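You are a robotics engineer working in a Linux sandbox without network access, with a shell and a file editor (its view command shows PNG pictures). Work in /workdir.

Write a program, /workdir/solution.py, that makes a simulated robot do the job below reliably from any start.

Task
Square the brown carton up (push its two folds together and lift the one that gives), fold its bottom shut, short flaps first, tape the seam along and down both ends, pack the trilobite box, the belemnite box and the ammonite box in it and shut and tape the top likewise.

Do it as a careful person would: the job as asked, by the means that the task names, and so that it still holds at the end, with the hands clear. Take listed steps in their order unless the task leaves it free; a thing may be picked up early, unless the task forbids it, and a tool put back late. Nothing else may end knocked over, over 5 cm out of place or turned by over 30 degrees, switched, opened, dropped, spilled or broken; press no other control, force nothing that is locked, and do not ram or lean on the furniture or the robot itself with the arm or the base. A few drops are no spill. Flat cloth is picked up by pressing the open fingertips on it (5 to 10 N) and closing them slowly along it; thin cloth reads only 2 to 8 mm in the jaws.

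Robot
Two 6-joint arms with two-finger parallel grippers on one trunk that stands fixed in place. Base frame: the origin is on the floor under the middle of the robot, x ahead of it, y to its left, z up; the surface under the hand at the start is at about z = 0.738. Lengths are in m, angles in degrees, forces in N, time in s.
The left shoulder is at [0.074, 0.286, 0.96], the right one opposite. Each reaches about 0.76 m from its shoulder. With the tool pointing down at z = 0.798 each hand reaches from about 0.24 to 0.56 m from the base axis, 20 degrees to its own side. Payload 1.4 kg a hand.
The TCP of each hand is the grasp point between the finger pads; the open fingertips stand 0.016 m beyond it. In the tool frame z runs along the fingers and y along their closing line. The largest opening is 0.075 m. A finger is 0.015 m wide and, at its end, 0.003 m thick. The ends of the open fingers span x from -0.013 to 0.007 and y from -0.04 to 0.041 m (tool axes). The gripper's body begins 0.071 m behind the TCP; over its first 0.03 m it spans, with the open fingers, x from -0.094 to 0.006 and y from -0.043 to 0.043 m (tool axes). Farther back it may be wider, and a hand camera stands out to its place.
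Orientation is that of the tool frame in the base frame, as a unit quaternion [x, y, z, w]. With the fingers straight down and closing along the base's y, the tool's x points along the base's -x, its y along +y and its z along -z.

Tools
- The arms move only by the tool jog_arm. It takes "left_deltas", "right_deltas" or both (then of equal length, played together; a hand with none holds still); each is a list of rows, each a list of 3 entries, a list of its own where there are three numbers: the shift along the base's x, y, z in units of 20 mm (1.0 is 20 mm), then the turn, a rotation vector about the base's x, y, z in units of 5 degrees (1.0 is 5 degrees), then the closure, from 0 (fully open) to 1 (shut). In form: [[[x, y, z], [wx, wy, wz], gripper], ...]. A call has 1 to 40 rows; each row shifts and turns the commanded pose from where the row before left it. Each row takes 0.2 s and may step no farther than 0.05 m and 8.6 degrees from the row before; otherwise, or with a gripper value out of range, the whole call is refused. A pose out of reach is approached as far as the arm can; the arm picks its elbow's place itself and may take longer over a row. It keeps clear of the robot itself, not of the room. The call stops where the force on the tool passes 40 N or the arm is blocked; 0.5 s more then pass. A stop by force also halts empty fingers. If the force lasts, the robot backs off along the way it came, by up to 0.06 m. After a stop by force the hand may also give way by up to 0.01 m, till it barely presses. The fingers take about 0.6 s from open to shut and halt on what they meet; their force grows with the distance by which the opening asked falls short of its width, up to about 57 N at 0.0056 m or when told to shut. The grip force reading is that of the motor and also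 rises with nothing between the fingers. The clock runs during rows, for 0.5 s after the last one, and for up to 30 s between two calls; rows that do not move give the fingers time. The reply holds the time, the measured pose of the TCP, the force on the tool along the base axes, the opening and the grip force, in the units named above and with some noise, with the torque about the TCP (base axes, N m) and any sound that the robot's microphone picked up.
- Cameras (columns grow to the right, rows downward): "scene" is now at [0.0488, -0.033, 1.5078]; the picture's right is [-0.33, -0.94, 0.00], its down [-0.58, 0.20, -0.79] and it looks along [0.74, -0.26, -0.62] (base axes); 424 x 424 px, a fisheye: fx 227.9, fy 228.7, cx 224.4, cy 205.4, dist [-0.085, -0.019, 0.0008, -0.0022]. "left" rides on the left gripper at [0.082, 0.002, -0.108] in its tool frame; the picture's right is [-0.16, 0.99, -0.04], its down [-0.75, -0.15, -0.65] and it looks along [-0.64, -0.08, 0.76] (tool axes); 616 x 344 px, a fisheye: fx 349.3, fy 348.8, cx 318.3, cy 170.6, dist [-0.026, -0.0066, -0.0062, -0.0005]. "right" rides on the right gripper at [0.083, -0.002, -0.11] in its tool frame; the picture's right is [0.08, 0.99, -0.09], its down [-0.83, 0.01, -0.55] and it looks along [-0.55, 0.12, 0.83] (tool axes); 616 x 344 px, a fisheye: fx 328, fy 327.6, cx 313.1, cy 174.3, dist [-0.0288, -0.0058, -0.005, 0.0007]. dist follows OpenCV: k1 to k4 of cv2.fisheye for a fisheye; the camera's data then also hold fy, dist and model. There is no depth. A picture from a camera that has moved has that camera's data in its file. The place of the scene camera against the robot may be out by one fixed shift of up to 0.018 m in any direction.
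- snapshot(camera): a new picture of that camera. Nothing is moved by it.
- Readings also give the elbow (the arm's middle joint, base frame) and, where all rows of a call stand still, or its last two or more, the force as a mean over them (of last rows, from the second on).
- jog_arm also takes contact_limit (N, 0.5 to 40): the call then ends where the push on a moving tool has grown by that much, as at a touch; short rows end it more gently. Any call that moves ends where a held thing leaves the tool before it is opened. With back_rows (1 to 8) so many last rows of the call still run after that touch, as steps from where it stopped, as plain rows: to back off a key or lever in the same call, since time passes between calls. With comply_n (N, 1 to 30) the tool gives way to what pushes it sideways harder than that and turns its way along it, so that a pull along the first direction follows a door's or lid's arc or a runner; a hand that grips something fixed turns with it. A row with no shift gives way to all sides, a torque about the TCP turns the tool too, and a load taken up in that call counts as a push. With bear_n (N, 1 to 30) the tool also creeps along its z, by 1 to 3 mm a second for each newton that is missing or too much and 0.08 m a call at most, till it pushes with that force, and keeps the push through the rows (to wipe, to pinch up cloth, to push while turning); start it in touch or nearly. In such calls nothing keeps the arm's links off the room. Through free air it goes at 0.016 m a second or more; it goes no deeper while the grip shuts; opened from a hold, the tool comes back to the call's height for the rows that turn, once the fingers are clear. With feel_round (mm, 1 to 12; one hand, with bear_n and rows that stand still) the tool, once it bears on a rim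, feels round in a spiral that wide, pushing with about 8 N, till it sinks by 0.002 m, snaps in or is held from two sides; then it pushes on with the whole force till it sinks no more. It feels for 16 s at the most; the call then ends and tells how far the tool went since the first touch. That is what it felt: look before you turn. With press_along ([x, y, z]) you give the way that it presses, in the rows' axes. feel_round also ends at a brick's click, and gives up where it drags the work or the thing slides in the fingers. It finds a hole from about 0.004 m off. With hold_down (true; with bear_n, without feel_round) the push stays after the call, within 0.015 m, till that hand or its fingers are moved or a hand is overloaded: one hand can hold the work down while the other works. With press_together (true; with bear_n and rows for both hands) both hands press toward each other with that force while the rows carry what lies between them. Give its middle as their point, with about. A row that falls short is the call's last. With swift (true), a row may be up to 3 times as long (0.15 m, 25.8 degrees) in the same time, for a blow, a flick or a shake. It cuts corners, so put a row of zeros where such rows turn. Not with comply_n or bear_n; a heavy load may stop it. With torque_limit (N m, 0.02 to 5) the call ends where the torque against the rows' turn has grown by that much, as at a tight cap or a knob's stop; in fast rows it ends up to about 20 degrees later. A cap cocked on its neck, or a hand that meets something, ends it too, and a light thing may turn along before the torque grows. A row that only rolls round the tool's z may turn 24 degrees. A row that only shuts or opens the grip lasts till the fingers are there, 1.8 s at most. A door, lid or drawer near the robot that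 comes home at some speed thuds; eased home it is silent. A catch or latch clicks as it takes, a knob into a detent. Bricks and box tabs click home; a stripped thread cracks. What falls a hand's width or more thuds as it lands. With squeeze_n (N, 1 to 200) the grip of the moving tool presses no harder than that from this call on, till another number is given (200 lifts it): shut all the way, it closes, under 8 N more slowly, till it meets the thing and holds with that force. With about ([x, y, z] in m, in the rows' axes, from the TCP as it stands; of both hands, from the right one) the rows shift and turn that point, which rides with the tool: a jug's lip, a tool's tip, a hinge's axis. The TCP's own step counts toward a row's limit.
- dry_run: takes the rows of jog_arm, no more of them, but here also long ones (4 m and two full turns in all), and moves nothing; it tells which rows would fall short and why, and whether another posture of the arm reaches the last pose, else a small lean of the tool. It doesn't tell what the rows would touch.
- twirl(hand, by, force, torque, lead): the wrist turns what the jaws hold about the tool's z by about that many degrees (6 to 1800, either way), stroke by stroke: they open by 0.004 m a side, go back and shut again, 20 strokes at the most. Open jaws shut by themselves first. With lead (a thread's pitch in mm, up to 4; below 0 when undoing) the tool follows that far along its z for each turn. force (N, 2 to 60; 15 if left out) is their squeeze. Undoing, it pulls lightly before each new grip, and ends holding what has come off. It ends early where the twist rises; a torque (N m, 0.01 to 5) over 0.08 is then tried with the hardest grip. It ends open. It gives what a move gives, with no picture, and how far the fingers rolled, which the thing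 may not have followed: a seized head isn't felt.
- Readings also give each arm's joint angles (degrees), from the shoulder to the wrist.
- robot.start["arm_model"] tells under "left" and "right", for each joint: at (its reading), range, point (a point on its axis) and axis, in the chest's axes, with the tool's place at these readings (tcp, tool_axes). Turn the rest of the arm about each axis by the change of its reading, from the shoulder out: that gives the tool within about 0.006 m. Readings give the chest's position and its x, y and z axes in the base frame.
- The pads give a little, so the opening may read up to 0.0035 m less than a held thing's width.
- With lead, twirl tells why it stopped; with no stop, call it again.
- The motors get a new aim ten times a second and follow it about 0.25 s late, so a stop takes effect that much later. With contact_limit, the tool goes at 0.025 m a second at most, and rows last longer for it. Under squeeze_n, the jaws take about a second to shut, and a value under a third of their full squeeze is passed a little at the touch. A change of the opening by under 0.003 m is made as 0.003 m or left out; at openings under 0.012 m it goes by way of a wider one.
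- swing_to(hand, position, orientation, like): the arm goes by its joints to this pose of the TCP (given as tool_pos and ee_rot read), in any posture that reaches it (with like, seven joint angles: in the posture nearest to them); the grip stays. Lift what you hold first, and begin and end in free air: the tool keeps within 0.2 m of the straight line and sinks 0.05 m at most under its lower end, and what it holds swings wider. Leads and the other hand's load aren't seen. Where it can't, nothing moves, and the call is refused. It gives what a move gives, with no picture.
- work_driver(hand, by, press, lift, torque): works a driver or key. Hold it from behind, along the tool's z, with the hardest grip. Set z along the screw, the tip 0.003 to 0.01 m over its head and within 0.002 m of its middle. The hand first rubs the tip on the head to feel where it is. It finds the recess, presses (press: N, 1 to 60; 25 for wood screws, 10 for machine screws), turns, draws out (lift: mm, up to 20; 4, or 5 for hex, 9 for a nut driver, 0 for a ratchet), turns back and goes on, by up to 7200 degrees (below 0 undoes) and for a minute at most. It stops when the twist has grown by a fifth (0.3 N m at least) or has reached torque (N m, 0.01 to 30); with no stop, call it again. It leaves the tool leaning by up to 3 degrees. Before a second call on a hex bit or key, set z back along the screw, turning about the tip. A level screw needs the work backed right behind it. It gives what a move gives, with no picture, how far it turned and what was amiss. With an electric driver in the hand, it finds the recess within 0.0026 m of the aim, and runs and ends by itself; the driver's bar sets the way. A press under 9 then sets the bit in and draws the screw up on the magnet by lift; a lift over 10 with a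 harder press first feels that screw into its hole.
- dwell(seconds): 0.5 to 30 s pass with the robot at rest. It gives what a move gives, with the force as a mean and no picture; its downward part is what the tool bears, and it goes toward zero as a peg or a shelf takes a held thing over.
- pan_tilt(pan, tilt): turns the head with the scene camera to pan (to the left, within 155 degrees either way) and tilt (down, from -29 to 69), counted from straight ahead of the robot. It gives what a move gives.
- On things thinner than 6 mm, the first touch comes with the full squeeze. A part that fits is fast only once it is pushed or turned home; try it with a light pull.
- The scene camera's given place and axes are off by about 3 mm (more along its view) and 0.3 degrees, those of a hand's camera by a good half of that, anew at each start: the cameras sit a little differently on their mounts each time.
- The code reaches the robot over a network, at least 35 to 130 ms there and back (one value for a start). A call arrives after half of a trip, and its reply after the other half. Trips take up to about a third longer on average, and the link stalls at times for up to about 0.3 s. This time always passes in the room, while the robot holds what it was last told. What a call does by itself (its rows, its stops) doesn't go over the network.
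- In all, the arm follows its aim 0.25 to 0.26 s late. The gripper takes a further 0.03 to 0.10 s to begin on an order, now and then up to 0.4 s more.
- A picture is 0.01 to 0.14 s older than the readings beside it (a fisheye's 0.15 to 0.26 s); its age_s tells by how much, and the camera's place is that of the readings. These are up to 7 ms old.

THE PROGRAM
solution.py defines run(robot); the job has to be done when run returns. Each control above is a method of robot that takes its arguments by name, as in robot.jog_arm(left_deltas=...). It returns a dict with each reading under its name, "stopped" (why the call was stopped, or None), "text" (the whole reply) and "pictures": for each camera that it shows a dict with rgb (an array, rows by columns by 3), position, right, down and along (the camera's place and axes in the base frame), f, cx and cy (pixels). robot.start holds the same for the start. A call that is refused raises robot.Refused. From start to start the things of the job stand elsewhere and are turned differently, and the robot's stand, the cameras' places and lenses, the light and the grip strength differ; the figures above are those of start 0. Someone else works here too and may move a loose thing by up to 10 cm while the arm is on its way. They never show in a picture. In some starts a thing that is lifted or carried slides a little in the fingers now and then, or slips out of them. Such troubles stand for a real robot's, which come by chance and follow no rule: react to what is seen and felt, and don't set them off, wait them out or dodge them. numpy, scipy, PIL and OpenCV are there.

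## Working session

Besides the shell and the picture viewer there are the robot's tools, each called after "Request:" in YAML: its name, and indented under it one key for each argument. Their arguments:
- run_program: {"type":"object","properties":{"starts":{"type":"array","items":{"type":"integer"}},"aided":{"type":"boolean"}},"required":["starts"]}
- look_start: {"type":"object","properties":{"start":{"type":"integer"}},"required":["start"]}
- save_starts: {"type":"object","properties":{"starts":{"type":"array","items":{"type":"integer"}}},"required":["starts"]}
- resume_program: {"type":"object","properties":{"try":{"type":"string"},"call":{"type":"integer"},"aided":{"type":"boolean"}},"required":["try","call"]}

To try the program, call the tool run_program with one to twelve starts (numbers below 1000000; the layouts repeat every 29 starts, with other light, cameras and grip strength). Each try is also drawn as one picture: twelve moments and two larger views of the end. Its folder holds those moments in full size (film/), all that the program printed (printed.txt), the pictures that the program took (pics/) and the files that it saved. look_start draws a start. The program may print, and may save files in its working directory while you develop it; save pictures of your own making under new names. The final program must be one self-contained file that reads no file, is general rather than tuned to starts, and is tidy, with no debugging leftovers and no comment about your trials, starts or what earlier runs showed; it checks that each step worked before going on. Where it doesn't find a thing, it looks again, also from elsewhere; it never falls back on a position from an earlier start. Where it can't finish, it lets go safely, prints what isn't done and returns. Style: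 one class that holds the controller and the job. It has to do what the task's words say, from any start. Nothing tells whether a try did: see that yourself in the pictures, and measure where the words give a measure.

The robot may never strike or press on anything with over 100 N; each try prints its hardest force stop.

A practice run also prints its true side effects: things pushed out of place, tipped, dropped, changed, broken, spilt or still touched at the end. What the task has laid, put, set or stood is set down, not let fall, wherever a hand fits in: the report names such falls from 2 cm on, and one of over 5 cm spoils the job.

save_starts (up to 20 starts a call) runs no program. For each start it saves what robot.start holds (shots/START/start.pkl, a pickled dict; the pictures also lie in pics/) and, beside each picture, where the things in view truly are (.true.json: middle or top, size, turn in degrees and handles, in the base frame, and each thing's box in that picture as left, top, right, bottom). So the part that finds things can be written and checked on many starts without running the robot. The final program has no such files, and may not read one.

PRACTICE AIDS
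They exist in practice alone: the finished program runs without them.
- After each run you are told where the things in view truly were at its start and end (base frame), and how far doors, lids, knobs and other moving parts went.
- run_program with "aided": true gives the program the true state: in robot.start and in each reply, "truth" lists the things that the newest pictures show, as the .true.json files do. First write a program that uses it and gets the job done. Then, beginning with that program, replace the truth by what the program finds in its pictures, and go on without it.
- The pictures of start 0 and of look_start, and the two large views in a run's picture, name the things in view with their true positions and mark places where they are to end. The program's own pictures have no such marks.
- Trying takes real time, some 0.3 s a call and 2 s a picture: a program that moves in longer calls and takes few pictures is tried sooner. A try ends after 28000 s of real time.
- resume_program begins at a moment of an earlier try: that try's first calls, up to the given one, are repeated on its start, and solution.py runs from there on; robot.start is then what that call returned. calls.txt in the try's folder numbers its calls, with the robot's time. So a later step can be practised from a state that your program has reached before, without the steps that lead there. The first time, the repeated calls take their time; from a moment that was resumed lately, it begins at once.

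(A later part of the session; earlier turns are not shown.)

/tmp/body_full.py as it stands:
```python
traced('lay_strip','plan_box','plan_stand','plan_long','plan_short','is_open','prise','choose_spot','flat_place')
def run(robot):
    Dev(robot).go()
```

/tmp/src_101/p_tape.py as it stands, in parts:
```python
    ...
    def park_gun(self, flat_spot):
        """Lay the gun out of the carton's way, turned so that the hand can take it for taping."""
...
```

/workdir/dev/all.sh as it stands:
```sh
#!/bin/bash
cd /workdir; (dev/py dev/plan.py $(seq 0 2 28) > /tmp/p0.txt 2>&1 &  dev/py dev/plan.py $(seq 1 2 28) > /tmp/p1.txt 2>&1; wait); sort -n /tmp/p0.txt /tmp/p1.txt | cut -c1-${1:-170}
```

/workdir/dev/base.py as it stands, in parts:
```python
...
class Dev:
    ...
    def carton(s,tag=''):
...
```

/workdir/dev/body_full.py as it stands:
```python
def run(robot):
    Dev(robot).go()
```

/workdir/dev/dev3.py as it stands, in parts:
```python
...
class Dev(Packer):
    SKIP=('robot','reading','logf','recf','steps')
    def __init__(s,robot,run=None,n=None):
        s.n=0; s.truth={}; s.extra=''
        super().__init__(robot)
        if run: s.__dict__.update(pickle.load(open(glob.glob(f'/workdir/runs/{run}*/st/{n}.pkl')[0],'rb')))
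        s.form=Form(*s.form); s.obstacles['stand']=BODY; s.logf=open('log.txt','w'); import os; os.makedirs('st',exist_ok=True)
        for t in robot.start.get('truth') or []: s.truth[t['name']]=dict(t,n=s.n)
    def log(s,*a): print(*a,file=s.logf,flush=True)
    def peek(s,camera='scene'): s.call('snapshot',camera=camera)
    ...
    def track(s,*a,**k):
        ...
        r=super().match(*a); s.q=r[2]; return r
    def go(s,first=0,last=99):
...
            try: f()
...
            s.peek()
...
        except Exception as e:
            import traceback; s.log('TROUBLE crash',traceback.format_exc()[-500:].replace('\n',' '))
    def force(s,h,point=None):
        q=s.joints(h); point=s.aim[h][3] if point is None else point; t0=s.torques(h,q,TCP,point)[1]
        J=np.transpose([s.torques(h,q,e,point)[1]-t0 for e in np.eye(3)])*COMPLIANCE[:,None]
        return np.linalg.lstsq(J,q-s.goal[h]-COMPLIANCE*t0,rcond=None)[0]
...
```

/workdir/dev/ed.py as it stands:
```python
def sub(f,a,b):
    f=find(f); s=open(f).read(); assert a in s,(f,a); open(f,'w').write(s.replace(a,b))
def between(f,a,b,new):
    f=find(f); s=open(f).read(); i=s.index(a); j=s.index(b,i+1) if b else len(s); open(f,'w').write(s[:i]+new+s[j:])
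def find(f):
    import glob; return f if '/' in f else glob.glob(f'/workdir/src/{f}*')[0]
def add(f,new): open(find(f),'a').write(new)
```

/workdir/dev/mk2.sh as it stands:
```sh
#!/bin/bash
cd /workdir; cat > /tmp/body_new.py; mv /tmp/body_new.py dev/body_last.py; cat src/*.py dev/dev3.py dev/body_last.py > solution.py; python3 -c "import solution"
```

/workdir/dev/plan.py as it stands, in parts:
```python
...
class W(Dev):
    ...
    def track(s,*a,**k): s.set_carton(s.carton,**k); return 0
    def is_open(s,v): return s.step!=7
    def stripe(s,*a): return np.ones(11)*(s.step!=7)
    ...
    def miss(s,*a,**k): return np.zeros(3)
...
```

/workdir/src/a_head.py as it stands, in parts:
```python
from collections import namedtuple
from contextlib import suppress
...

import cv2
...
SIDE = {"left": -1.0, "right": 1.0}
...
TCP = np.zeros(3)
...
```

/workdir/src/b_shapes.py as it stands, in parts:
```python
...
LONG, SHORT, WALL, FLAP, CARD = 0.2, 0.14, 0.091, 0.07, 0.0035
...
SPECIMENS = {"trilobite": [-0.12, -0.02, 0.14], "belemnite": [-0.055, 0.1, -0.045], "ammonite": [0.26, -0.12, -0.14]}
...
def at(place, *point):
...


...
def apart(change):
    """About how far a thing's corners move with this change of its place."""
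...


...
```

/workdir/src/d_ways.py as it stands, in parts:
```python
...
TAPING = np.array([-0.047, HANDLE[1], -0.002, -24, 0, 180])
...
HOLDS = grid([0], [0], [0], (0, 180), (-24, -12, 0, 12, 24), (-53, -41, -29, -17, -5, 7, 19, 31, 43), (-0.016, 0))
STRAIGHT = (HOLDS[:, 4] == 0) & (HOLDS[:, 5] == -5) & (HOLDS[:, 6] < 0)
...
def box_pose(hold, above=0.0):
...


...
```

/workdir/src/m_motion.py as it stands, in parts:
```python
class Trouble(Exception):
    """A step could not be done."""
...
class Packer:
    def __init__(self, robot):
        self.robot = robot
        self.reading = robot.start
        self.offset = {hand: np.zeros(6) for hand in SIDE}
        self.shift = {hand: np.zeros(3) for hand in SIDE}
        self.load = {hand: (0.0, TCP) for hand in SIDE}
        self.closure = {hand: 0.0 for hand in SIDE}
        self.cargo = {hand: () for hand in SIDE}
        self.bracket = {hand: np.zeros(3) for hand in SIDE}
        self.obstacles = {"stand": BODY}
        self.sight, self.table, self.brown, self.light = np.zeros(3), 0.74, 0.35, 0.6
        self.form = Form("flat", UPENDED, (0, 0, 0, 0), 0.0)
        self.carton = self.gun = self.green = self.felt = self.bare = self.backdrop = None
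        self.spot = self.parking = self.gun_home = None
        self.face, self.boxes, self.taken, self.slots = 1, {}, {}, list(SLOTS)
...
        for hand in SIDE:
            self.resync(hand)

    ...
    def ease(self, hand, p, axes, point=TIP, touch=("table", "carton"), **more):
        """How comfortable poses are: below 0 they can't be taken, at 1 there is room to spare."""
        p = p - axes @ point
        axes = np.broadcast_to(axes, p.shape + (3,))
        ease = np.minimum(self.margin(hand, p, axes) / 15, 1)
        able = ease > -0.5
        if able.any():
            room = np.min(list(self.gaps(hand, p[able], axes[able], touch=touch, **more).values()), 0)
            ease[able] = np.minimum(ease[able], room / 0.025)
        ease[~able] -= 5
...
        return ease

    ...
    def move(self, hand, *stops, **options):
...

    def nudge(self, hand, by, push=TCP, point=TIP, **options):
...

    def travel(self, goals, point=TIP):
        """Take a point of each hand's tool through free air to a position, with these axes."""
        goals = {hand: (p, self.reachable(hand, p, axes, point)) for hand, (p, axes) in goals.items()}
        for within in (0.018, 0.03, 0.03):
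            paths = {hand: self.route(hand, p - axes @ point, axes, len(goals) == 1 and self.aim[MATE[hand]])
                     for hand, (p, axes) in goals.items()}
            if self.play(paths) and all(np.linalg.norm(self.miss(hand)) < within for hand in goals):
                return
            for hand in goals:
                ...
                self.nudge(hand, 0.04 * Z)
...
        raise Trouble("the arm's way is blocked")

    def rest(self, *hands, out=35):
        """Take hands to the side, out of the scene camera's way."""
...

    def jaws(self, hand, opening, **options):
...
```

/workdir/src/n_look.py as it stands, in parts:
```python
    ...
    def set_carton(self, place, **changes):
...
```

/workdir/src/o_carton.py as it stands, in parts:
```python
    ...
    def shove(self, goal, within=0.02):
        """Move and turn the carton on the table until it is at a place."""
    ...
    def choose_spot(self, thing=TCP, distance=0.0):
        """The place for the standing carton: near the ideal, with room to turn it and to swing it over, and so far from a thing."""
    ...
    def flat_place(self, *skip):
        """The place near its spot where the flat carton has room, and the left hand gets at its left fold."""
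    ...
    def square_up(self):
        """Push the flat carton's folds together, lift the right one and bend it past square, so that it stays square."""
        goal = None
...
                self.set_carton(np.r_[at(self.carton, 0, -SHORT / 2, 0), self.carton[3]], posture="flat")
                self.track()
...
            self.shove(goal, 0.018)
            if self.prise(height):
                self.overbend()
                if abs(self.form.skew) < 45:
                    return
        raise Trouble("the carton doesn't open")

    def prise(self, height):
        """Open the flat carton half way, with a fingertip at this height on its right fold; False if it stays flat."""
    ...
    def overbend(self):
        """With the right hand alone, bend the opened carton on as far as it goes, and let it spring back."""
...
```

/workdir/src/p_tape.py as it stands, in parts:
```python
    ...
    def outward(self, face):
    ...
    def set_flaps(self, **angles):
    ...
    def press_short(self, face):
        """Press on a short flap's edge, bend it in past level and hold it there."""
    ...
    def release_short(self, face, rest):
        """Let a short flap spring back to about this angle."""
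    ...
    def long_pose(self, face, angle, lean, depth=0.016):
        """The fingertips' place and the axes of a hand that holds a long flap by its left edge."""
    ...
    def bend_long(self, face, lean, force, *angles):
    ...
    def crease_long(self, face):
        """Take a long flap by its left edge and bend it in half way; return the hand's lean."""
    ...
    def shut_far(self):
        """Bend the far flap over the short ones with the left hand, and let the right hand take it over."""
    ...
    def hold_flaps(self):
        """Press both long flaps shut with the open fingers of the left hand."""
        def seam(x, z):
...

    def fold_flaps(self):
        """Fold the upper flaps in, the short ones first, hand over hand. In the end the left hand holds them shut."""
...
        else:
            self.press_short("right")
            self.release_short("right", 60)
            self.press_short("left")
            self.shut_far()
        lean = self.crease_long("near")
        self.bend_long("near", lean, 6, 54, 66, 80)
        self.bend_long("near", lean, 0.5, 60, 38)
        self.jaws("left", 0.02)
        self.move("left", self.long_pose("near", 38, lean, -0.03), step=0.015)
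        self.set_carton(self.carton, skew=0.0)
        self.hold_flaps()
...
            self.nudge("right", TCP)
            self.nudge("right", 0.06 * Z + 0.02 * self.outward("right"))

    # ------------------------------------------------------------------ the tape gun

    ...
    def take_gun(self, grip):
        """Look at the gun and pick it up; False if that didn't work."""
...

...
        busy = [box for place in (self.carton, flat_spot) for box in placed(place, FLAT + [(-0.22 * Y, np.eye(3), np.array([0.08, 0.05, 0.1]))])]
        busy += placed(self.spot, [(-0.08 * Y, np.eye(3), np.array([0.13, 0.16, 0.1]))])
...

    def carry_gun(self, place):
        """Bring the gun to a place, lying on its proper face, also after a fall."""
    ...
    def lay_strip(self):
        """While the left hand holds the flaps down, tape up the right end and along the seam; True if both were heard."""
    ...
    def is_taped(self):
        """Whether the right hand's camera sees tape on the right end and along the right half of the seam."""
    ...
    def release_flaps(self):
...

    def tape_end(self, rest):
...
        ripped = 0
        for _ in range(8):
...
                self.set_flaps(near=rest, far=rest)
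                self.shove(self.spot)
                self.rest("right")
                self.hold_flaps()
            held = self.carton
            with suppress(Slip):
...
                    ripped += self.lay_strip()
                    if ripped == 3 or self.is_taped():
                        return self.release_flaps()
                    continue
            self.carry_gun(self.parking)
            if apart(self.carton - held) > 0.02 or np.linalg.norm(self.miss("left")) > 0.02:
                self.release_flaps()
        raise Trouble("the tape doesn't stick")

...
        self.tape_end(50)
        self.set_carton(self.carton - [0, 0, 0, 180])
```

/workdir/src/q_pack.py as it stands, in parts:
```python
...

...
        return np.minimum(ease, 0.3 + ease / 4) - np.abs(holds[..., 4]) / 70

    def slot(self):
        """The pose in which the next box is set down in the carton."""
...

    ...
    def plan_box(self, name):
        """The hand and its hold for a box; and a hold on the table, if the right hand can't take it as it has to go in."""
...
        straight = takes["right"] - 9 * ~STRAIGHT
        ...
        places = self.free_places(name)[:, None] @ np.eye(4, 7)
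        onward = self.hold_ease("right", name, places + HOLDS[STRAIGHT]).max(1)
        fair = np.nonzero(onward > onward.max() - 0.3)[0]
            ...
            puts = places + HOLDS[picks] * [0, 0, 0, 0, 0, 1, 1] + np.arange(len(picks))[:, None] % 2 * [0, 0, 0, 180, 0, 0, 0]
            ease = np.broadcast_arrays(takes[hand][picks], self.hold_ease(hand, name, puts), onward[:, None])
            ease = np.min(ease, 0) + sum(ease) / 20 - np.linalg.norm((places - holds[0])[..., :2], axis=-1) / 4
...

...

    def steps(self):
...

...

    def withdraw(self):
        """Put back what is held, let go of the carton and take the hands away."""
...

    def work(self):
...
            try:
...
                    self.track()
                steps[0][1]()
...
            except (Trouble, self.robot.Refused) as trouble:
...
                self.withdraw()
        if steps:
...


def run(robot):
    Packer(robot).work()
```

```bash
cd /workdir && cat > /tmp/e.py <<'E'
from ed import *
between('q_','    def hold_ease(','    def slot(','''    def hold_ease(self, hand, name, holds):
        """The ease of these holds on a box and of lifting it."""
        ease = np.min([self.ease(hand, *box_pose(holds, above), touch=("table", "board", *self.boxes), opening=0.056, **{name: []})
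                       for above in (0, 0.065)], 0)
        return np.minimum(ease, 0.3 + ease / 4) - np.abs(holds[..., 4]) / 70

''')
sub('q_','''        holds, rest = HOLDS + np.r_[self.boxes[name], 0, 0, 0], {name: []}
        takes = {hand: self.hold_ease(hand, holds, **rest) for hand in SIDE}''','''        holds = HOLDS + np.r_[self.boxes[name], 0, 0, 0]
        takes = {hand: self.hold_ease(hand, name, holds) for hand in SIDE}''')
sub('q_','self.hold_ease("right", places + HOLDS[STRAIGHT], **rest)','self.hold_ease("right", name, places + HOLDS[STRAIGHT])')
sub('q_','self.hold_ease(hand, puts, **rest)','self.hold_ease(hand, name, puts)')
sub('m_','self.sent, self.goal, self.slack, self.aim = {}, {}, {}, {}','self.sent, self.goal, self.slack, self.aim, self.barred = {}, {}, {}, {}, []')
sub('m_','''        ease[~able] -= 5
''','''        ease[~able] -= 5
        for position, turn in self.barred:
            ease -= 0.4 * (np.linalg.norm(p - position, axis=-1) < 0.09) * ((axes * turn).sum((-1, -2)) > 2.97)
''')
sub('m_','''        raise Trouble("the arm's way is blocked")''','''        self.barred += goals.values()
        raise Trouble("the arm's way is blocked")''')
sub('o_','''        self.park_gun(self.flat_place("gun"))
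        goal = self.flat_place()
        for height in (0.0092, 0.0085, 0.01, 0.0075, 0.011, 0.006, 0.0125) * 2:
            self.shove(goal, 0.018)
            if self.prise(height):
                self.overbend()
                if abs(self.form.skew) < 45:
                    return
                self.set_carton(np.r_[at(self.carton, 0, -SHORT / 2, 0), self.carton[3]], posture="flat")
                self.track()
''','''        goal = None
        for height in (0.0092, 0.0085, 0.01, 0.0075, 0.011, 0.006, 0.0125):
            if self.form.posture != "flat":
                self.set_carton(np.r_[at(self.carton, 0, -SHORT / 2, 0), self.carton[3]], posture="flat")
                self.track()
            goal = self.flat_place() if goal is None else goal
            self.shove(goal, 0.018)
            if self.prise(height):
                self.overbend()
                if abs(self.form.skew) < 45:
                    return
''')
sub('p_','''    def park_gun(self, flat_spot):
        """Lay the gun out of the carton's way, turned so that the hand can take it for taping."""
        places = self.places(0.02, range(10, 81, 10), self.gun, 0.25)
''','''    def make_room(self):
        """Choose the carton's spot and lay the gun out of its way, turned so that the hand can take it for taping."""
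        self.spot = self.choose_spot()
        places, flat_spot = self.places(0.02, range(10, 81, 10), self.gun, 0.25), self.flat_place("gun")
''')
between('p_','    def fold_flaps(','    # ------------------------------------------------------------------ the tape gun','''    def fold_flaps(self):
        """Fold the upper flaps in, the short ones first, hand over hand. In the end the left hand holds them shut."""
        if self.form.flaps[3] > 0:
            self.set_flaps(far=45)
        else:
            self.press_short("right")
            self.release_short("right", 60)
            self.press_short("left")
            self.shut_far()
        lean = self.crease_long("near")
        self.bend_long("near", lean, 6, 54, 66, 80)
        self.bend_long("near", lean, 0.5, 60, 38)
        self.jaws("left", 0.02)
        self.move("left", self.long_pose("near", 38, lean, -0.03), step=0.015)
        self.set_carton(self.carton, skew=0.0)
        self.hold_flaps()
        if self.aim["right"][2].any():
            self.nudge("right", TCP)
            self.nudge("right", 0.06 * Z + 0.02 * self.outward("right"))

''')
between('p_','    def tape_end(',None,'''    def tape_end(self, rest):
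        """Lay a strip until it is seen to lie there, and let go of the flaps. Without that strip they rest at this angle."""
        ripped = 0
        for _ in range(8):
            if not self.aim["left"][2].any():
                self.set_flaps(near=rest, far=rest)
                self.shove(self.spot)
                self.rest("right")
                self.hold_flaps()
            held = self.carton
            with suppress(Slip):
                if "gun" in self.obstacles and self.face == 1 and apart(self.gun - self.parking) < 0.04 and self.take_gun(TAPING):
                    ripped += self.lay_strip()
                    if ripped == 3 or self.is_taped():
                        return self.release_flaps()
                    continue
            self.carry_gun(self.parking)
            if apart(self.carton - held) > 0.02 or np.linalg.norm(self.miss("left")) > 0.02:
                self.release_flaps()
        raise Trouble("the tape doesn't stick")

    def tape_first_end(self):
        """Tape one end and half of the seam. The other end then counts as the right one, so that it is turned there."""
        self.tape_end(50)
        self.set_carton(self.carton - [0, 0, 0, 180])
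''')
between('q_','    def steps(','    def withdraw(','''    def steps(self):
        def shutting(side):
            return [(f"folding the {side}", self.fold_flaps), (f"taping the {side} from one end", self.tape_first_end),
                    (f"taping the {side} from the other end", partial(self.tape_end, 90))]

        return [("finding the things", self.survey), ("making room", self.make_room), ("squaring the carton up", self.square_up),
                ("turning its bottom up", self.stand_up), *shutting("bottom"),
                ("tipping the carton over", self.lay_down), ("standing it upright", self.stand_up),
                *[(f"packing the {name} box", partial(self.pack, name)) for name in SPECIMENS],
                *shutting("top"), ("putting the tape gun back", lambda: self.carry_gun(self.gun_home))]

''')
between('q_','    def work(','def run(','''    def work(self):
        """Do the steps in turn. After trouble, take the hands away, look again and take the step up anew."""
        steps, troubles = self.steps(), []
        while steps and len(troubles) < 3:
            try:
                if troubles and self.spot is not None:
                    self.track()
                steps[0][1]()
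                steps, troubles = steps[1:], []
            except (Trouble, self.robot.Refused) as trouble:
                troubles.append(trouble)
            if troubles or not steps:
                self.withdraw()
        if steps:
            print(f"Stopped: {troubles[0]}. Not done: {', '.join(name for name, _ in steps)}.")


''')
sub('a_','from contextlib import suppress\n','from contextlib import suppress\nfrom functools import partial\n')
between('/workdir/dev/dev3.py','    def go(','    def force(','''    def go(s,first=0,last=99):
        def logged(i,name,f):
            s.log('==',i,name,'call',s.n); s.began=s.n; s.step=i
            try: f()
            except (Trouble,s.robot.Refused) as e: s.log('TROUBLE',e); raise
            s.peek()
            if i==S[-1][0]: s.log('== DONE')
        S=list(enumerate(Packer.steps(s)))[first:last+1]; s.steps=lambda:[(name,partial(logged,i,name,f)) for i,(name,f) in S]
        try: s.work()
        except Exception as e:
            import traceback; s.log('TROUBLE crash',traceback.format_exc()[-500:].replace('\\n',' '))
''')
sub('/workdir/dev/dev3.py',"'recf')","'recf','steps')")
sub('/workdir/dev/sum',"step!='6'","step!='7'"); sub('/workdir/dev/sum',"'6is_openF'","'7is_openF'")
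sub('/workdir/dev/sum',"if 'out of reach' in l:","if 'out of reach' in l and w!='jaws<let_go':")
sub('/workdir/dev/plan.py',"s.step!=6","s.step!=7")
E
dev/py /tmp/e.py; dev/re; time dev/all.sh 130
```

```text
0 [410,-280] t1259+20 sh8 R3 3standr-0.71 
1 [450,-200] t1254+17 sh7 R3 
2 [450,-200] t1276+13 sh7 R3 
3 [450,-200] t1264+11 sh7 R3 
4 [450,-200] t1252+12 sh7 R3 
5 [410,-220] t1193+17 sh8 R1 3standr-0.17 3standl0.08 3standr-0.18 3standr0.14 shut_fal:sta-7 
6 [430,-260] t1239+11 sh9 R0 3standr0.05 6shove-0.13 shover:lea-7 
7 [450,-200] t1228+11 sh7 R1 
8 [450,-200] t1219+13 sh7 R2 
9 [450,-210] t1268+13 sh7 R3 
10 [450,-220] t1250+12 sh7 R3 
11 [450,-200] t1219+13 sh7 R2 
12 [440,-260] t1257+11 sh9 R2 3standr0.14 
13 [450,-200] t1252+13 sh7 R3 
14 [450,-200] t1288+14 sh7 R3 
15 [430,-260] t1236+11 sh7 R2 
16 [400,-210] t1217+18 sh8 R1 3standr-0.62 3standl-0.71 3standr-0.35 
17 [450,-210] t1240+12 sh7 R1 
18 [450,-200] t1252+14 sh8 R3 
19 [420,-220] t1254+18 sh8 R2 3standr-0.07 3standl0.04 3standr0.09 
20 [450,-200] t1254+14 sh7 R3 
21 [450,-210] t1257+14 sh7 R3 take_bor:car-7 
22 [440,-250] t1261+13 sh8 R3 
23 [450,-200] t1263+14 sh7 R3 
24 [450,-200] t1222+12 sh7 R2 
25 [450,-200] t1214+11 sh7 R1 
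26 [450,-200] t1232+11 sh7 R2 
27 [450,-200] t1256+14 sh7 R3 
28 [450,-200] t1258+14 sh7 R3 
real	3m25.843s
user	6m28.034s
sys	0m4.362s
```

```bash
cd /workdir && sed -i 's/apart(self.gun - self.parking) < 0.04/apart(self.gun - self.parking) < 0.06/' src/p_tape.py && dev/mk2.sh < dev/body_full.py
```

```text
(no output)
```

Request:
run_program:
  starts: [2900,2905,2906,2916,2919,2921,2907,2909]
  aided: true

```text
start 2900: the program ran to its end; ended at 1002 s after 576 calls; force stops 0; side effects: none; picture: runs/106_start2900/film.png
truly, at the start (base frame, m): brown carton middle [0.427, -0.273, 0.74], turned -99.0 degrees; trilobite box middle [0.584, 0.052, 0.765], turned -33.0 degrees; brown carton inside top [0.387, -0.267, 0.811], turned -99.0 degrees; belemnite box middle [0.483, -0.1, 0.765], turned -117.0 degrees; ammonite box middle [0.539, -0.035, 0.765], turned 148.0 degrees; brown carton front bottom flap middle [0.346, -0.26, 0.74], turned to 0.0 degrees (shut 90.0, open 0.0); brown carton left bottom flap middle [0.355, -0.231, 0.746], turned to 0.0 degrees (shut 90.0, open 0.0); brown carton left wall middle [0.431, -0.243, 0.746], turned to 2.0 degrees (shut 90.0, open 0.0); brown carton back bottom flap middle [0.325, -0.399, 0.748], turned to 0.0 degrees (shut 90.0, open 0.0); brown carton back wall middle [0.405, -0.411, 0.748], turned to 178.0 degrees (shut 90.0, open 0.0); brown carton left top flap middle [0.508, -0.255, 0.746], turned to 0.0 degrees (shut 90.0, open 0.0); brown carton front top flap middle [0.507, -0.285, 0.74], turned to 0.0 degrees (shut 90.0, open 0.0); brown carton back top flap middle [0.486, -0.423, 0.748], turned to 0.0 degrees (shut 90.0, open 0.0); loan board middle [0.533, -0.029,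 0.744], turned 153.0 degrees; red tape gun middle [0.444, -0.634, 0.767], turned -2.0 degrees
truly, at the end (base frame, m): brown carton middle [0.499, -0.256, 0.785], turned -82.0 degrees; ammonite box middle [0.451, -0.267, 0.762], turned -175.0 degrees; brown carton right top flap middle [0.436, -0.333, 0.827], turned to 90.0 degrees (shut 90.0, open 0.0); brown carton back top flap middle [0.392, -0.273, 0.831], turned to 90.3 degrees (shut 90.0, open 0.0); brown carton right wall middle [0.442, -0.368, 0.785], turned to 88.9 degrees (shut 90.0, open 0.0); brown carton back wall middle [0.357, -0.278, 0.785], turned to 91.1 degrees (shut 90.0, open 0.0); brown carton front top flap middle [0.464, -0.261, 0.831], turned to 90.3 degrees (shut 90.0, open 0.0); brown carton right bottom flap middle [0.436, -0.333, 0.743], turned to 89.7 degrees (shut 90.0, open 0.0); brown carton left top flap middle [0.42, -0.202, 0.827], turned to 90.0 degrees (shut 90.0, open 0.0); red tape gun middle [0.443, -0.637, 0.767], turned -3.0 degrees; brown carton left wall middle [0.414, -0.166, 0.785], turned to 88.9 degrees (shut 90.0, open 0.0)
truly, parts that move: brown carton front bottom flap turns from 90 (shut) to 0 (open) degrees: 0 at the start, 0 to 90.3 on the way, 90 at the end; brown carton left bottom flap turns from 90 (shut) to 0 (open) degrees: 0 at the start, 0 to 106.3 on the way, 89.7 at the end; brown carton left wall turns from 90 (shut) to 0 (open) degrees: 2 at the start, 2 to 135 on the way, 88.9 at the end; brown carton back bottom flap turns from 90 (shut) to 0 (open) degrees: 0 at the start, -7.7 to 90.4 on the way, 90 at the end; brown carton back wall turns from 90 (shut) to 0 (open) degrees: 178 at the start, 45 to 178 on the way, 91.1 at the end; brown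 carton left top flap turns from 90 (shut) to 0 (open) degrees: 0 at the start, 0 to 109.3 on the way, 90 at the end; brown carton front top flap turns from 90 (shut) to 0 (open) degrees: 0 at the start, -2 to 90.4 on the way, 90.3 at the end; brown carton back top flap turns from 90 (shut) to 0 (open) degrees: 0 at the start, -7.8 to 90.4 on the way, 90.3 at the end

start 2905: the program ran to its end; ended at 940 s after 531 calls; force stops 0; side effects: none; picture: runs/106_start2905/film.png
truly, at the start (base frame, m): brown carton middle [0.332, -0.206, 0.745], turned -66.0 degrees; trilobite box middle [0.439, 0.026, 0.77], turned -91.0 degrees; brown carton inside top [0.296, -0.222, 0.817], turned -66.0 degrees; belemnite box middle [0.358, 0.02, 0.77], turned 78.0 degrees; ammonite box middle [0.263, 0.024, 0.77], turned -103.0 degrees; brown carton front bottom flap middle [0.258, -0.24, 0.745], turned to 0.0 degrees (shut 90.0, open 0.0); brown carton left bottom flap middle [0.249, -0.211, 0.751], turned to 0.0 degrees (shut 90.0, open 0.0); loan board middle [0.35, 0.023, 0.75], turned -97.0 degrees; brown carton back bottom flap middle [0.316, -0.367, 0.754], turned to 0.0 degrees (shut 90.0, open 0.0); brown carton left wall middle [0.319, -0.179, 0.751], turned to 2.0 degrees (shut 90.0, open 0.0); brown carton back wall middle [0.39, -0.333, 0.754], turned to 178.0 degrees (shut 90.0, open 0.0); brown carton left top flap middle [0.39, -0.146, 0.751], turned to 0.0 degrees (shut 90.0, open 0.0); brown carton front top flap middle [0.406, -0.172, 0.745], turned to 0.0 degrees (shut 90.0, open 0.0); brown carton back top flap middle [0.464, -0.3, 0.754], turned to 0.0 degrees (shut 90.0, open 0.0); red tape gun middle [0.294, -0.609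, 0.772], turned 6.0 degrees; carton leaflet middle [0.653, -0.329, 0.876], turned -87.0 degrees
truly, at the end (base frame, m): brown carton middle [0.492, -0.214, 0.791], turned -84.0 degrees; trilobite box middle [0.437, -0.163, 0.768], turned 9.0 degrees; brown carton inside top [0.42, -0.221, 0.751], turned -84.0 degrees; belemnite box middle [0.451, -0.291, 0.768], turned -175.0 degrees; ammonite box middle [0.442, -0.223, 0.766], turned 5.0 degrees; brown carton right top flap middle [0.426, -0.29, 0.832], turned to 90.0 degrees (shut 90.0, open 0.0); red tape gun middle [0.297, -0.607, 0.772], turned 6.0 degrees; brown carton right wall middle [0.431, -0.326, 0.791], turned to 87.5 degrees (shut 90.0, open 0.0); brown carton back top flap middle [0.385, -0.231, 0.836], turned to 90.3 degrees (shut 90.0, open 0.0); brown carton back wall middle [0.35, -0.235, 0.791], turned to 92.5 degrees (shut 90.0, open 0.0); brown carton front top flap middle [0.456, -0.218, 0.836], turned to 90.3 degrees (shut 90.0, open 0.0); brown carton back bottom flap middle [0.385, -0.231, 0.745], turned to 90.0 degrees (shut 90.0, open 0.0); brown carton left top flap middle [0.415, -0.158, 0.832], turned to 90.0 degrees (shut 90.0, open 0.0); brown carton front bottom flap middle [0.456, -0.218, 0.745], turned to 90.0 degrees (shut 90.0, open 0.0); brown carton left bottom flap middle [0.415, -0.158, 0.749], turned to 89.7 degrees (shut 90.0, open 0.0); brown carton left wall middle [0.41, -0.123, 0.791], turned to 87.5 degrees (shut 90.0, open 0.0)
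truly, parts that move: brown carton front bottom flap turns from 90 (shut) to 0 (open) degrees: 0 at the start, 0 to 90.4 on the way, 90 at the end; brown carton left bottom flap turns from 90 (shut) to 0 (open) degrees: 0 at the start, 0 to 112.2 on the way, 89.7 at the end; brown carton back bottom flap turns from 90 (shut) to 0 (open) degrees: 0 at the start, -6.7 to 90.4 on the way, 90 at the end; brown carton left wall turns from 90 (shut) to 0 (open) degrees: 2 at the start, 2 to 135 on the way, 87.5 at the end; brown carton back wall turns from 90 (shut) to 0 (open) degrees: 178 at the start, 45 to 178 on the way, 92.5 at the end; brown carton left top flap turns from 90 (shut) to 0 (open) degrees: 0 at the start, 0 to 111.4 on the way, 90 at the end; brown carton front top flap turns from 90 (shut) to 0 (open) degrees: 0 at the start, -4.5 to 90.4 on the way, 90.3 at the end; brown carton back top flap turns from 90 (shut) to 0 (open) degrees: 0 at the start, -7.2 to 90.4 on the way, 90.3 at the end

start 2906: the program ran to its end; ended at 1103 s after 601 calls; force stops 0; side effects: none; picture: runs/106_start2906/film.png
truly, at the start (base frame, m): brown carton middle [0.322, -0.213, 0.744], turned -88.0 degrees; trilobite box middle [0.426, -0.037, 0.769], turned 37.0 degrees; brown carton inside top [0.283, -0.214, 0.815], turned -88.0 degrees; belemnite box middle [0.347, -0.005, 0.769], turned 65.0 degrees; ammonite box middle [0.281, 0.032, 0.769], turned -108.0 degrees; brown carton left wall middle [0.321, -0.182, 0.75], turned to 2.0 degrees (shut 90.0, open 0.0); brown carton left bottom flap middle [0.244, -0.185, 0.75], turned to 0.0 degrees (shut 90.0, open 0.0); brown carton front bottom flap middle [0.241, -0.215, 0.744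], turned to 0.0 degrees (shut 90.0, open 0.0); brown carton left top flap middle [0.399, -0.18, 0.75], turned to 0.0 degrees (shut 90.0, open 0.0); brown carton front top flap middle [0.404, -0.21, 0.744], turned to 0.0 degrees (shut 90.0, open 0.0); brown carton back wall middle [0.327, -0.352, 0.752], turned to 178.0 degrees (shut 90.0, open 0.0); brown carton back bottom flap middle [0.246, -0.355, 0.752], turned to 0.0 degrees (shut 90.0, open 0.0); brown carton back top flap middle [0.408, -0.35, 0.752], turned to 0.0 degrees (shut 90.0, open 0.0); loan board middle [0.347, -0.005, 0.748], turned -112.0 degrees; carton leaflet middle [0.638, -0.354, 0.875], turned -109.0 degrees; red tape gun middle [0.284, -0.607, 0.771], turned -14.0 degrees
truly, at the end (base frame, m): brown carton middle [0.487, -0.264, 0.789], turned -88.0 degrees; trilobite box middle [0.424, -0.205, 0.768], turned -176.0 degrees; brown carton inside top [0.415, -0.266, 0.75], turned -88.0 degrees; belemnite box middle [0.432, -0.333, 0.768], turned -178.0 degrees; ammonite box middle [0.431, -0.269, 0.764], turned 2.0 degrees; brown carton right top flap middle [0.416, -0.335, 0.831], turned to 90.0 degrees (shut 90.0, open 0.0); brown carton back top flap middle [0.379, -0.273, 0.835], turned to 90.3 degrees (shut 90.0, open 0.0); brown carton right wall middle [0.418, -0.371, 0.789], turned to 87.2 degrees (shut 90.0, open 0.0); red tape gun middle [0.291, -0.611, 0.771], turned -13.0 degrees; brown carton back wall middle [0.344, -0.274, 0.789], turned to 92.8 degrees (shut 90.0, open 0.0); brown carton front top flap middle [0.451, -0.265, 0.835], turned to 90.3 degrees (shut 90.0, open 0.0); brown carton back bottom flap middle [0.379, -0.273, 0.744], turned to 90.0 degrees (shut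 90.0, open 0.0); brown carton left top flap middle [0.415, -0.203, 0.831], turned to 90.0 degrees (shut 90.0, open 0.0); brown carton front bottom flap middle [0.451, -0.265, 0.744], turned to 90.0 degrees (shut 90.0, open 0.0); brown carton left wall middle [0.412, -0.167, 0.789], turned to 87.2 degrees (shut 90.0, open 0.0); brown carton left bottom flap middle [0.415, -0.203, 0.747], turned to 89.7 degrees (shut 90.0, open 0.0)
truly, parts that move: brown carton left wall turns from 90 (shut) to 0 (open) degrees: 2 at the start, 2 to 135 on the way, 87.2 at the end; brown carton left bottom flap turns from 90 (shut) to 0 (open) degrees: 0 at the start, 0 to 110.4 on the way, 89.7 at the end; brown carton front bottom flap turns from 90 (shut) to 0 (open) degrees: 0 at the start, 0 to 90.4 on the way, 90 at the end; brown carton left top flap turns from 90 (shut) to 0 (open) degrees: 0 at the start, 0 to 113 on the way, 90 at the end; brown carton front top flap turns from 90 (shut) to 0 (open) degrees: 0 at the start, -3.5 to 90.4 on the way, 90.3 at the end; brown carton back wall turns from 90 (shut) to 0 (open) degrees: 178 at the start, 45 to 178 on the way, 92.8 at the end; brown carton back bottom flap turns from 90 (shut) to 0 (open) degrees: 0 at the start, -11.4 to 90.4 on the way, 90 at the end; brown carton back top flap turns from 90 (shut) to 0 (open) degrees: 0 at the start, -8.7 to 90.4 on the way, 90.3 at the end

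start 2916: the program ran to its end; ended at 991 s after 545 calls; force stops 0; side effects: none; picture: runs/106_start2916/film.png
truly, at the start (base frame, m): brown carton middle [0.285, -0.112, 0.735], turned -88.0 degrees; trilobite box middle [0.354, 0.083, 0.76], turned 94.0 degrees; brown carton inside top [0.245, -0.113, 0.807], turned -88.0 degrees; belemnite box middle [0.424, 0.095, 0.76], turned 78.0 degrees; ammonite box middle [0.285, 0.062, 0.76], turned -94.0 degrees; brown carton back top flap middle [0.372, -0.248, 0.744], turned to 0.0 degrees (shut 90.0, open 0.0); loan board middle [0.348, 0.08, 0.739], turned 97.0 degrees; brown carton back wall middle [0.29, -0.252, 0.744], turned to 178.0 degrees (shut 90.0, open 0.0); brown carton front top flap middle [0.366, -0.109, 0.735], turned to 0.0 degrees (shut 90.0, open 0.0); brown carton left top flap middle [0.361, -0.079, 0.741], turned to 0.0 degrees (shut 90.0, open 0.0); brown carton left wall middle [0.284, -0.082, 0.741], turned to 2.0 degrees (shut 90.0, open 0.0); brown carton back bottom flap middle [0.209, -0.255, 0.744], turned to 0.0 degrees (shut 90.0, open 0.0); brown carton front bottom flap middle [0.204, -0.115, 0.735], turned to 0.0 degrees (shut 90.0, open 0.0); brown carton left bottom flap middle [0.206, -0.085, 0.741], turned to 0.0 degrees (shut 90.0, open 0.0); carton leaflet middle [0.61, -0.11, 0.866], turned -83.0 degrees; red tape gun middle [0.377, -0.512, 0.762], turned -8.0 degrees
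truly, at the end (base frame, m): brown carton middle [0.46, -0.191, 0.781], turned -83.0 degrees; belemnite box middle [0.415, -0.266, 0.759], turned 11.0 degrees; ammonite box middle [0.408, -0.201, 0.755], turned 8.0 degrees; red tape gun middle [0.381, -0.511, 0.762], turned -8.0 degrees; brown carton right top flap middle [0.396, -0.269, 0.822], turned to 90.0 degrees (shut 90.0, open 0.0); brown carton right wall middle [0.402, -0.305, 0.781], turned to 87.5 degrees (shut 90.0, open 0.0); brown carton back top flap middle [0.354, -0.211, 0.826], turned to 90.3 degrees (shut 90.0, open 0.0); brown carton back wall middle [0.319, -0.216, 0.781], turned to 92.5 degrees (shut 90.0, open 0.0); brown carton front top flap middle [0.425, -0.196, 0.826], turned to 90.3 degrees (shut 90.0, open 0.0); brown carton left wall middle [0.376, -0.103, 0.781], turned to 87.5 degrees (shut 90.0, open 0.0)
truly, parts that move: brown carton back top flap turns from 90 (shut) to 0 (open) degrees: 0 at the start, -8.4 to 90.4 on the way, 90.3 at the end; brown carton back wall turns from 90 (shut) to 0 (open) degrees: 178 at the start, 45 to 178 on the way, 92.5 at the end; brown carton front top flap turns from 90 (shut) to 0 (open) degrees: 0 at the start, -2.8 to 90.4 on the way, 90.3 at the end; brown carton left top flap turns from 90 (shut) to 0 (open) degrees: 0 at the start, 0 to 111.8 on the way, 90 at the end; brown carton left wall turns from 90 (shut) to 0 (open) degrees: 2 at the start, 2 to 135 on the way, 87.5 at the end; brown carton back bottom flap turns from 90 (shut) to 0 (open) degrees: 0 at the start, -7.3 to 90.4 on the way, 90 at the end; brown carton front bottom flap turns from 90 (shut) to 0 (open) degrees: 0 at the start, -2.6 to 90.4 on the way, 90 at the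 end; brown carton left bottom flap turns from 90 (shut) to 0 (open) degrees: 0 at the start, 0 to 109.8 on the way, 89.7 at the end

start 2919: the program ran to its end; ended at 1019 s after 545 calls; force stops 0; side effects: none; picture: runs/106_start2919/film.png
truly, at the start (base frame, m): brown carton middle [0.356, -0.187, 0.747], turned -85.0 degrees; trilobite box middle [0.32, 0.047, 0.772], turned 100.0 degrees; brown carton inside top [0.316, -0.19, 0.819], turned -85.0 degrees; belemnite box middle [0.244, 0.003, 0.772], turned -57.0 degrees; ammonite box middle [0.406, 0.095, 0.772], turned -65.0 degrees; loan board middle [0.32, 0.047, 0.751], turned 120.0 degrees; brown carton left wall middle [0.353, -0.157, 0.754], turned to 2.0 degrees (shut 90.0, open 0.0); brown carton left bottom flap middle [0.276, -0.164, 0.754], turned to 0.0 degrees (shut 90.0, open 0.0); brown carton front bottom flap middle [0.275, -0.194, 0.747], turned to 0.0 degrees (shut 90.0, open 0.0); brown carton back wall middle [0.368, -0.326, 0.756], turned to 178.0 degrees (shut 90.0, open 0.0); brown carton back bottom flap middle [0.287, -0.333, 0.756], turned to 0.0 degrees (shut 90.0, open 0.0); brown carton left top flap middle [0.43, -0.15, 0.754], turned to 0.0 degrees (shut 90.0, open 0.0); brown carton front top flap middle [0.437, -0.18, 0.747], turned to 0.0 degrees (shut 90.0, open 0.0); brown carton back top flap middle [0.449, -0.319, 0.756], turned to 0.0 degrees (shut 90.0, open 0.0); carton leaflet middle [0.671, -0.286, 0.878], turned -82.0 degrees; red tape gun middle [0.333, -0.55, 0.774], turned 15.0 degrees
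truly, at the end (base frame, m): brown carton middle [0.503, -0.202, 0.793], turned -80.0 degrees; ammonite box middle [0.452, -0.214, 0.767], turned -169.0 degrees; red tape gun middle [0.331, -0.552, 0.774], turned 15.0 degrees; brown carton right top flap middle [0.444, -0.279, 0.835], turned to 90.0 degrees (shut 90.0, open 0.0); brown carton right wall middle [0.45, -0.315, 0.793], turned to 89.9 degrees (shut 90.0, open 0.0); brown carton back top flap middle [0.397, -0.22, 0.838], turned to 90.3 degrees (shut 90.0, open 0.0); brown carton back wall middle [0.362, -0.226, 0.793], turned to 90.1 degrees (shut 90.0, open 0.0); brown carton front top flap middle [0.468, -0.208, 0.838], turned to 90.3 degrees (shut 90.0, open 0.0); brown carton left top flap middle [0.421, -0.149, 0.835], turned to 90.0 degrees (shut 90.0, open 0.0); brown carton left wall middle [0.415, -0.114, 0.793], turned to 89.9 degrees (shut 90.0, open 0.0)
truly, parts that move: brown carton left wall turns from 90 (shut) to 0 (open) degrees: 2 at the start, 2 to 135 on the way, 89.9 at the end; brown carton left bottom flap turns from 90 (shut) to 0 (open) degrees: 0 at the start, -0.6 to 112.8 on the way, 89.7 at the end; brown carton front bottom flap turns from 90 (shut) to 0 (open) degrees: 0 at the start, -1.5 to 90.4 on the way, 90 at the end; brown carton back wall turns from 90 (shut) to 0 (open) degrees: 178 at the start, 45 to 178 on the way, 90.1 at the end; brown carton back bottom flap turns from 90 (shut) to 0 (open) degrees: 0 at the start, -13.8 to 90.4 on the way, 90 at the end; brown carton left top flap turns from 90 (shut) to 0 (open) degrees: 0 at the start, 0 to 110.2 on the way, 90 at the end; brown carton front top flap turns from 90 (shut) to 0 (open) degrees: 0 at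 the start, -2.1 to 90.4 on the way, 90.3 at the end; brown carton back top flap turns from 90 (shut) to 0 (open) degrees: 0 at the start, -12.6 to 90.4 on the way, 90.3 at the end

start 2921: the program ran to its end; ended at 1006 s after 555 calls; force stops 0; side effects: none; picture: runs/106_start2921/film.png
truly, at the start (base frame, m): brown carton middle [0.41, -0.29, 0.751], turned -88.0 degrees; trilobite box middle [0.61, -0.058, 0.775], turned -110.0 degrees; brown carton inside top [0.371, -0.291, 0.823], turned -88.0 degrees; belemnite box middle [0.546, 0.08, 0.775], turned 1.0 degrees; ammonite box middle [0.577, 0.014, 0.775], turned -153.0 degrees; brown carton left bottom flap middle [0.332, -0.263, 0.757], turned to 0.0 degrees (shut 90.0, open 0.0); brown carton front bottom flap middle [0.329, -0.293, 0.751], turned to 0.0 degrees (shut 90.0, open 0.0); brown carton left wall middle [0.409, -0.26, 0.757], turned to 2.0 degrees (shut 90.0, open 0.0); brown carton left top flap middle [0.487, -0.257, 0.757], turned to 0.0 degrees (shut 90.0, open 0.0); brown carton front top flap middle [0.492, -0.287, 0.751], turned to 0.0 degrees (shut 90.0, open 0.0); brown carton back bottom flap middle [0.334, -0.433, 0.76], turned to 0.0 degrees (shut 90.0, open 0.0); brown carton back wall middle [0.415, -0.43, 0.76], turned to 178.0 degrees (shut 90.0, open 0.0); brown carton back top flap middle [0.496, -0.427, 0.76], turned to 0.0 degrees (shut 90.0, open 0.0); loan board middle [0.577, 0.014, 0.756], turned 28.0 degrees
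truly, at the end (base frame, m): brown carton middle [0.529, -0.194, 0.797], turned -80.0 degrees; belemnite box middle [0.489, -0.27, 0.773], turned -172.0 degrees; ammonite box middle [0.476, -0.207, 0.77], turned 12.0 degrees; brown carton right top flap middle [0.47, -0.274, 0.838], turned to 90.0 degrees (shut 90.0, open 0.0); brown carton back top flap middle [0.424, -0.218, 0.842], turned to 90.3 degrees (shut 90.0, open 0.0); brown carton right wall middle [0.477, -0.309, 0.797], turned to 88.0 degrees (shut 90.0, open 0.0); brown carton back wall middle [0.389, -0.224, 0.797], turned to 92.0 degrees (shut 90.0, open 0.0); red tape gun middle [0.442, -0.617, 0.778], turned 2.0 degrees; brown carton right bottom flap middle [0.47, -0.274, 0.755], turned to 89.7 degrees (shut 90.0, open 0.0); brown carton front top flap middle [0.494, -0.2, 0.842], turned to 90.3 degrees (shut 90.0, open 0.0); brown carton back bottom flap middle [0.424, -0.218, 0.751], turned to 90.0 degrees (shut 90.0, open 0.0); brown carton left top flap middle [0.448, -0.144, 0.838], turned to 90.0 degrees (shut 90.0, open 0.0); brown carton left wall middle [0.44, -0.109, 0.797], turned to 88.0 degrees (shut 90.0, open 0.0)
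truly, parts that move: brown carton left bottom flap turns from 90 (shut) to 0 (open) degrees: 0 at the start, 0 to 111.4 on the way, 89.7 at the end; brown carton front bottom flap turns from 90 (shut) to 0 (open) degrees: 0 at the start, -0.6 to 90.4 on the way, 90 at the end; brown carton left wall turns from 90 (shut) to 0 (open) degrees: 2 at the start, 2 to 135 on the way, 88 at the end; brown carton left top flap turns from 90 (shut) to 0 (open) degrees: 0 at the start, 0 to 111.9 on the way, 90 at the end; brown carton front top flap turns from 90 (shut) to 0 (open) degrees: 0 at the start, -3 to 90.4 on the way, 90.3 at the end; brown carton back bottom flap turns from 90 (shut) to 0 (open) degrees: 0 at the start, -4.3 to 90.4 on the way, 90 at the end; brown carton back wall turns from 90 (shut) to 0 (open) degrees: 178 at the start, 45 to 178 on the way, 92 at the end; brown carton back top flap turns from 90 (shut) to 0 (open) degrees: 0 at the start, -5.4 to 90.4 on the way, 90.3 at the end

start 2907: the program ran to its end; ended at 938 s after 530 calls; force stops 0; side effects: none; picture: runs/106_start2907/film.png
truly, at the start (base frame, m): brown carton middle [0.446, -0.199, 0.737], turned -116.0 degrees; trilobite box middle [0.294, 0.064, 0.763], turned -103.0 degrees; brown carton inside top [0.41, -0.182, 0.809], turned -116.0 degrees; belemnite box middle [0.387, 0.063, 0.763], turned 100.0 degrees; ammonite box middle [0.455, 0.067, 0.763], turned 98.0 degrees; brown carton left bottom flap middle [0.389, -0.138, 0.743], turned to 0.0 degrees (shut 90.0, open 0.0); brown carton front bottom flap middle [0.372, -0.164, 0.737], turned to 0.0 degrees (shut 90.0, open 0.0); brown carton back bottom flap middle [0.311, -0.29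, 0.746], turned to 0.0 degrees (shut 90.0, open 0.0); brown carton left wall middle [0.459, -0.172, 0.743], turned to 2.0 degrees (shut 90.0, open 0.0); brown carton right bottom flap middle [0.301, -0.318, 0.739], turned to -0.0 degrees (shut 90.0, open 0.0); brown carton back wall middle [0.384, -0.325, 0.746], turned to 178.0 degrees (shut 90.0, open 0.0); loan board middle [0.376, 0.062, 0.741], turned 94.0 degrees; brown carton left top flap middle [0.528, -0.206, 0.743], turned to 0.0 degrees (shut 90.0, open 0.0); brown carton front top flap middle [0.519, -0.235, 0.737], turned to 0.0 degrees (shut 90.0, open 0.0); brown carton back top flap middle [0.457, -0.361, 0.746], turned to 0.0 degrees (shut 90.0, open 0.0)
truly, at the end (base frame, m): brown carton middle [0.532, -0.19, 0.782], turned -83.0 degrees; ammonite box middle [0.482, -0.202, 0.758], turned 8.0 degrees; brown carton right top flap middle [0.468, -0.268, 0.824], turned to 90.0 degrees (shut 90.0, open 0.0); brown carton right wall middle [0.474, -0.303, 0.782], turned to 87.9 degrees (shut 90.0, open 0.0); brown carton back top flap middle [0.426, -0.209, 0.828], turned to 90.3 degrees (shut 90.0, open 0.0); red tape gun middle [0.4, -0.632, 0.764], turned -24.0 degrees; brown carton back wall middle [0.39, -0.214, 0.782], turned to 92.1 degrees (shut 90.0, open 0.0); brown carton front top flap middle [0.497, -0.195, 0.828], turned to 90.3 degrees (shut 90.0, open 0.0); brown carton back bottom flap middle [0.426, -0.209, 0.737], turned to 90.0 degrees (shut 90.0, open 0.0); brown carton left top flap middle [0.454, -0.136, 0.824], turned to 90.0 degrees (shut 90.0, open 0.0); brown carton left wall middle [0.448, -0.101, 0.782], turned to 87.9 degrees (shut 90.0, open 0.0)
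truly, parts that move: brown carton left bottom flap turns from 90 (shut) to 0 (open) degrees: 0 at the start, 0 to 111.3 on the way, 89.7 at the end; brown carton front bottom flap turns from 90 (shut) to 0 (open) degrees: 0 at the start, 0 to 90.4 on the way, 90 at the end; brown carton back bottom flap turns from 90 (shut) to 0 (open) degrees: 0 at the start, -5.5 to 90.4 on the way, 90 at the end; brown carton left wall turns from 90 (shut) to 0 (open) degrees: 2 at the start, 2 to 135 on the way, 87.9 at the end; brown carton right bottom flap turns from 90 (shut) to 0 (open) degrees: -0 at the start, -0 to 111.6 on the way, 89.7 at the end; brown carton back wall turns from 90 (shut) to 0 (open) degrees: 178 at the start, 45 to 178 on the way, 92.1 at the end; brown carton left top flap turns from 90 (shut) to 0 (open) degrees: 0 at the start, 0 to 110.7 on the way, 90 at the end; brown carton front top flap turns from 90 (shut) to 0 (open) degrees: 0 at the start, -4.6 to 90.4 on the way, 90.3 at the end

start 2909: the program ran to its end; ended at 973 s after 561 calls; force stops 0; side effects: none; picture: runs/106_start2909/film.png
truly, at the start (base frame, m): brown carton middle [0.378, -0.141, 0.745], turned -99.0 degrees; trilobite box middle [0.44, 0.089, 0.77], turned -65.0 degrees; brown carton inside top [0.339, -0.135, 0.817], turned -99.0 degrees; belemnite box middle [0.504, 0.022, 0.77], turned 59.0 degrees; ammonite box middle [0.366, 0.152, 0.77], turned 28.0 degrees; brown carton back wall middle [0.357, -0.28, 0.754], turned to 178.0 degrees (shut 90.0, open 0.0); brown carton back bottom flap middle [0.277, -0.268, 0.754], turned to 0.0 degrees (shut 90.0, open 0.0); brown carton front bottom flap middle [0.297, -0.129, 0.745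], turned to 0.0 degrees (shut 90.0, open 0.0); brown carton left wall middle [0.382, -0.112, 0.752], turned to 2.0 degrees (shut 90.0, open 0.0); brown carton left bottom flap middle [0.306, -0.1, 0.752], turned to 0.0 degrees (shut 90.0, open 0.0); brown carton back top flap middle [0.437, -0.292, 0.754], turned to 0.0 degrees (shut 90.0, open 0.0); loan board middle [0.43, 0.089, 0.749], turned 50.0 degrees; brown carton front top flap middle [0.458, -0.154, 0.745], turned to 0.0 degrees (shut 90.0, open 0.0); brown carton left top flap middle [0.459, -0.123, 0.752], turned to 0.0 degrees (shut 90.0, open 0.0); red tape gun middle [0.447, -0.53, 0.772], turned -19.0 degrees; carton leaflet middle [0.753, -0.206, 0.876], turned -98.0 degrees
truly, at the end (base frame, m): brown carton middle [0.532, -0.201, 0.791], turned -86.0 degrees; ammonite box middle [0.48, -0.207, 0.766], turned -175.0 degrees; brown carton right top flap middle [0.465, -0.274, 0.833], turned to 90.0 degrees (shut 90.0, open 0.0); red tape gun middle [0.452, -0.535, 0.772], turned -19.0 degrees; brown carton right wall middle [0.468, -0.309, 0.791], turned to 88.3 degrees (shut 90.0, open 0.0); brown carton back top flap middle [0.425, -0.212, 0.836], turned to 90.3 degrees (shut 90.0, open 0.0); brown carton back wall middle [0.389, -0.215, 0.791], turned to 91.7 degrees (shut 90.0, open 0.0); brown carton right bottom flap middle [0.465, -0.274, 0.749], turned to 89.7 degrees (shut 90.0, open 0.0); brown carton front top flap middle [0.497, -0.203, 0.836], turned to 90.3 degrees (shut 90.0, open 0.0); brown carton back bottom flap middle [0.425, -0.212, 0.745], turned to 90.0 degrees (shut 90.0, open 0.0); brown carton left top flap middle [0.457, -0.142, 0.833], turned to 90.0 degrees (shut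 90.0, open 0.0); brown carton left wall middle [0.454, -0.106, 0.791], turned to 88.3 degrees (shut 90.0, open 0.0)
truly, parts that move: brown carton back wall turns from 90 (shut) to 0 (open) degrees: 178 at the start, 45 to 178 on the way, 91.7 at the end; brown carton back bottom flap turns from 90 (shut) to 0 (open) degrees: 0 at the start, -5.6 to 90.4 on the way, 90 at the end; brown carton front bottom flap turns from 90 (shut) to 0 (open) degrees: 0 at the start, -0.2 to 90.4 on the way, 90 at the end; brown carton left wall turns from 90 (shut) to 0 (open) degrees: 2 at the start, 2 to 135 on the way, 88.3 at the end; brown carton left bottom flap turns from 90 (shut) to 0 (open) degrees: 0 at the start, 0 to 113.9 on the way, 89.7 at the end; brown carton back top flap turns from 90 (shut) to 0 (open) degrees: 0 at the start, -5.7 to 90.4 on the way, 90.3 at the end; brown carton front top flap turns from 90 (shut) to 0 (open) degrees: 0 at the start, -3.3 to 90.4 on the way, 90.3 at the end; brown carton left top flap turns from 90 (shut) to 0 (open) degrees: 0 at the start, 0 to 112.5 on the way, 90 at the end
```

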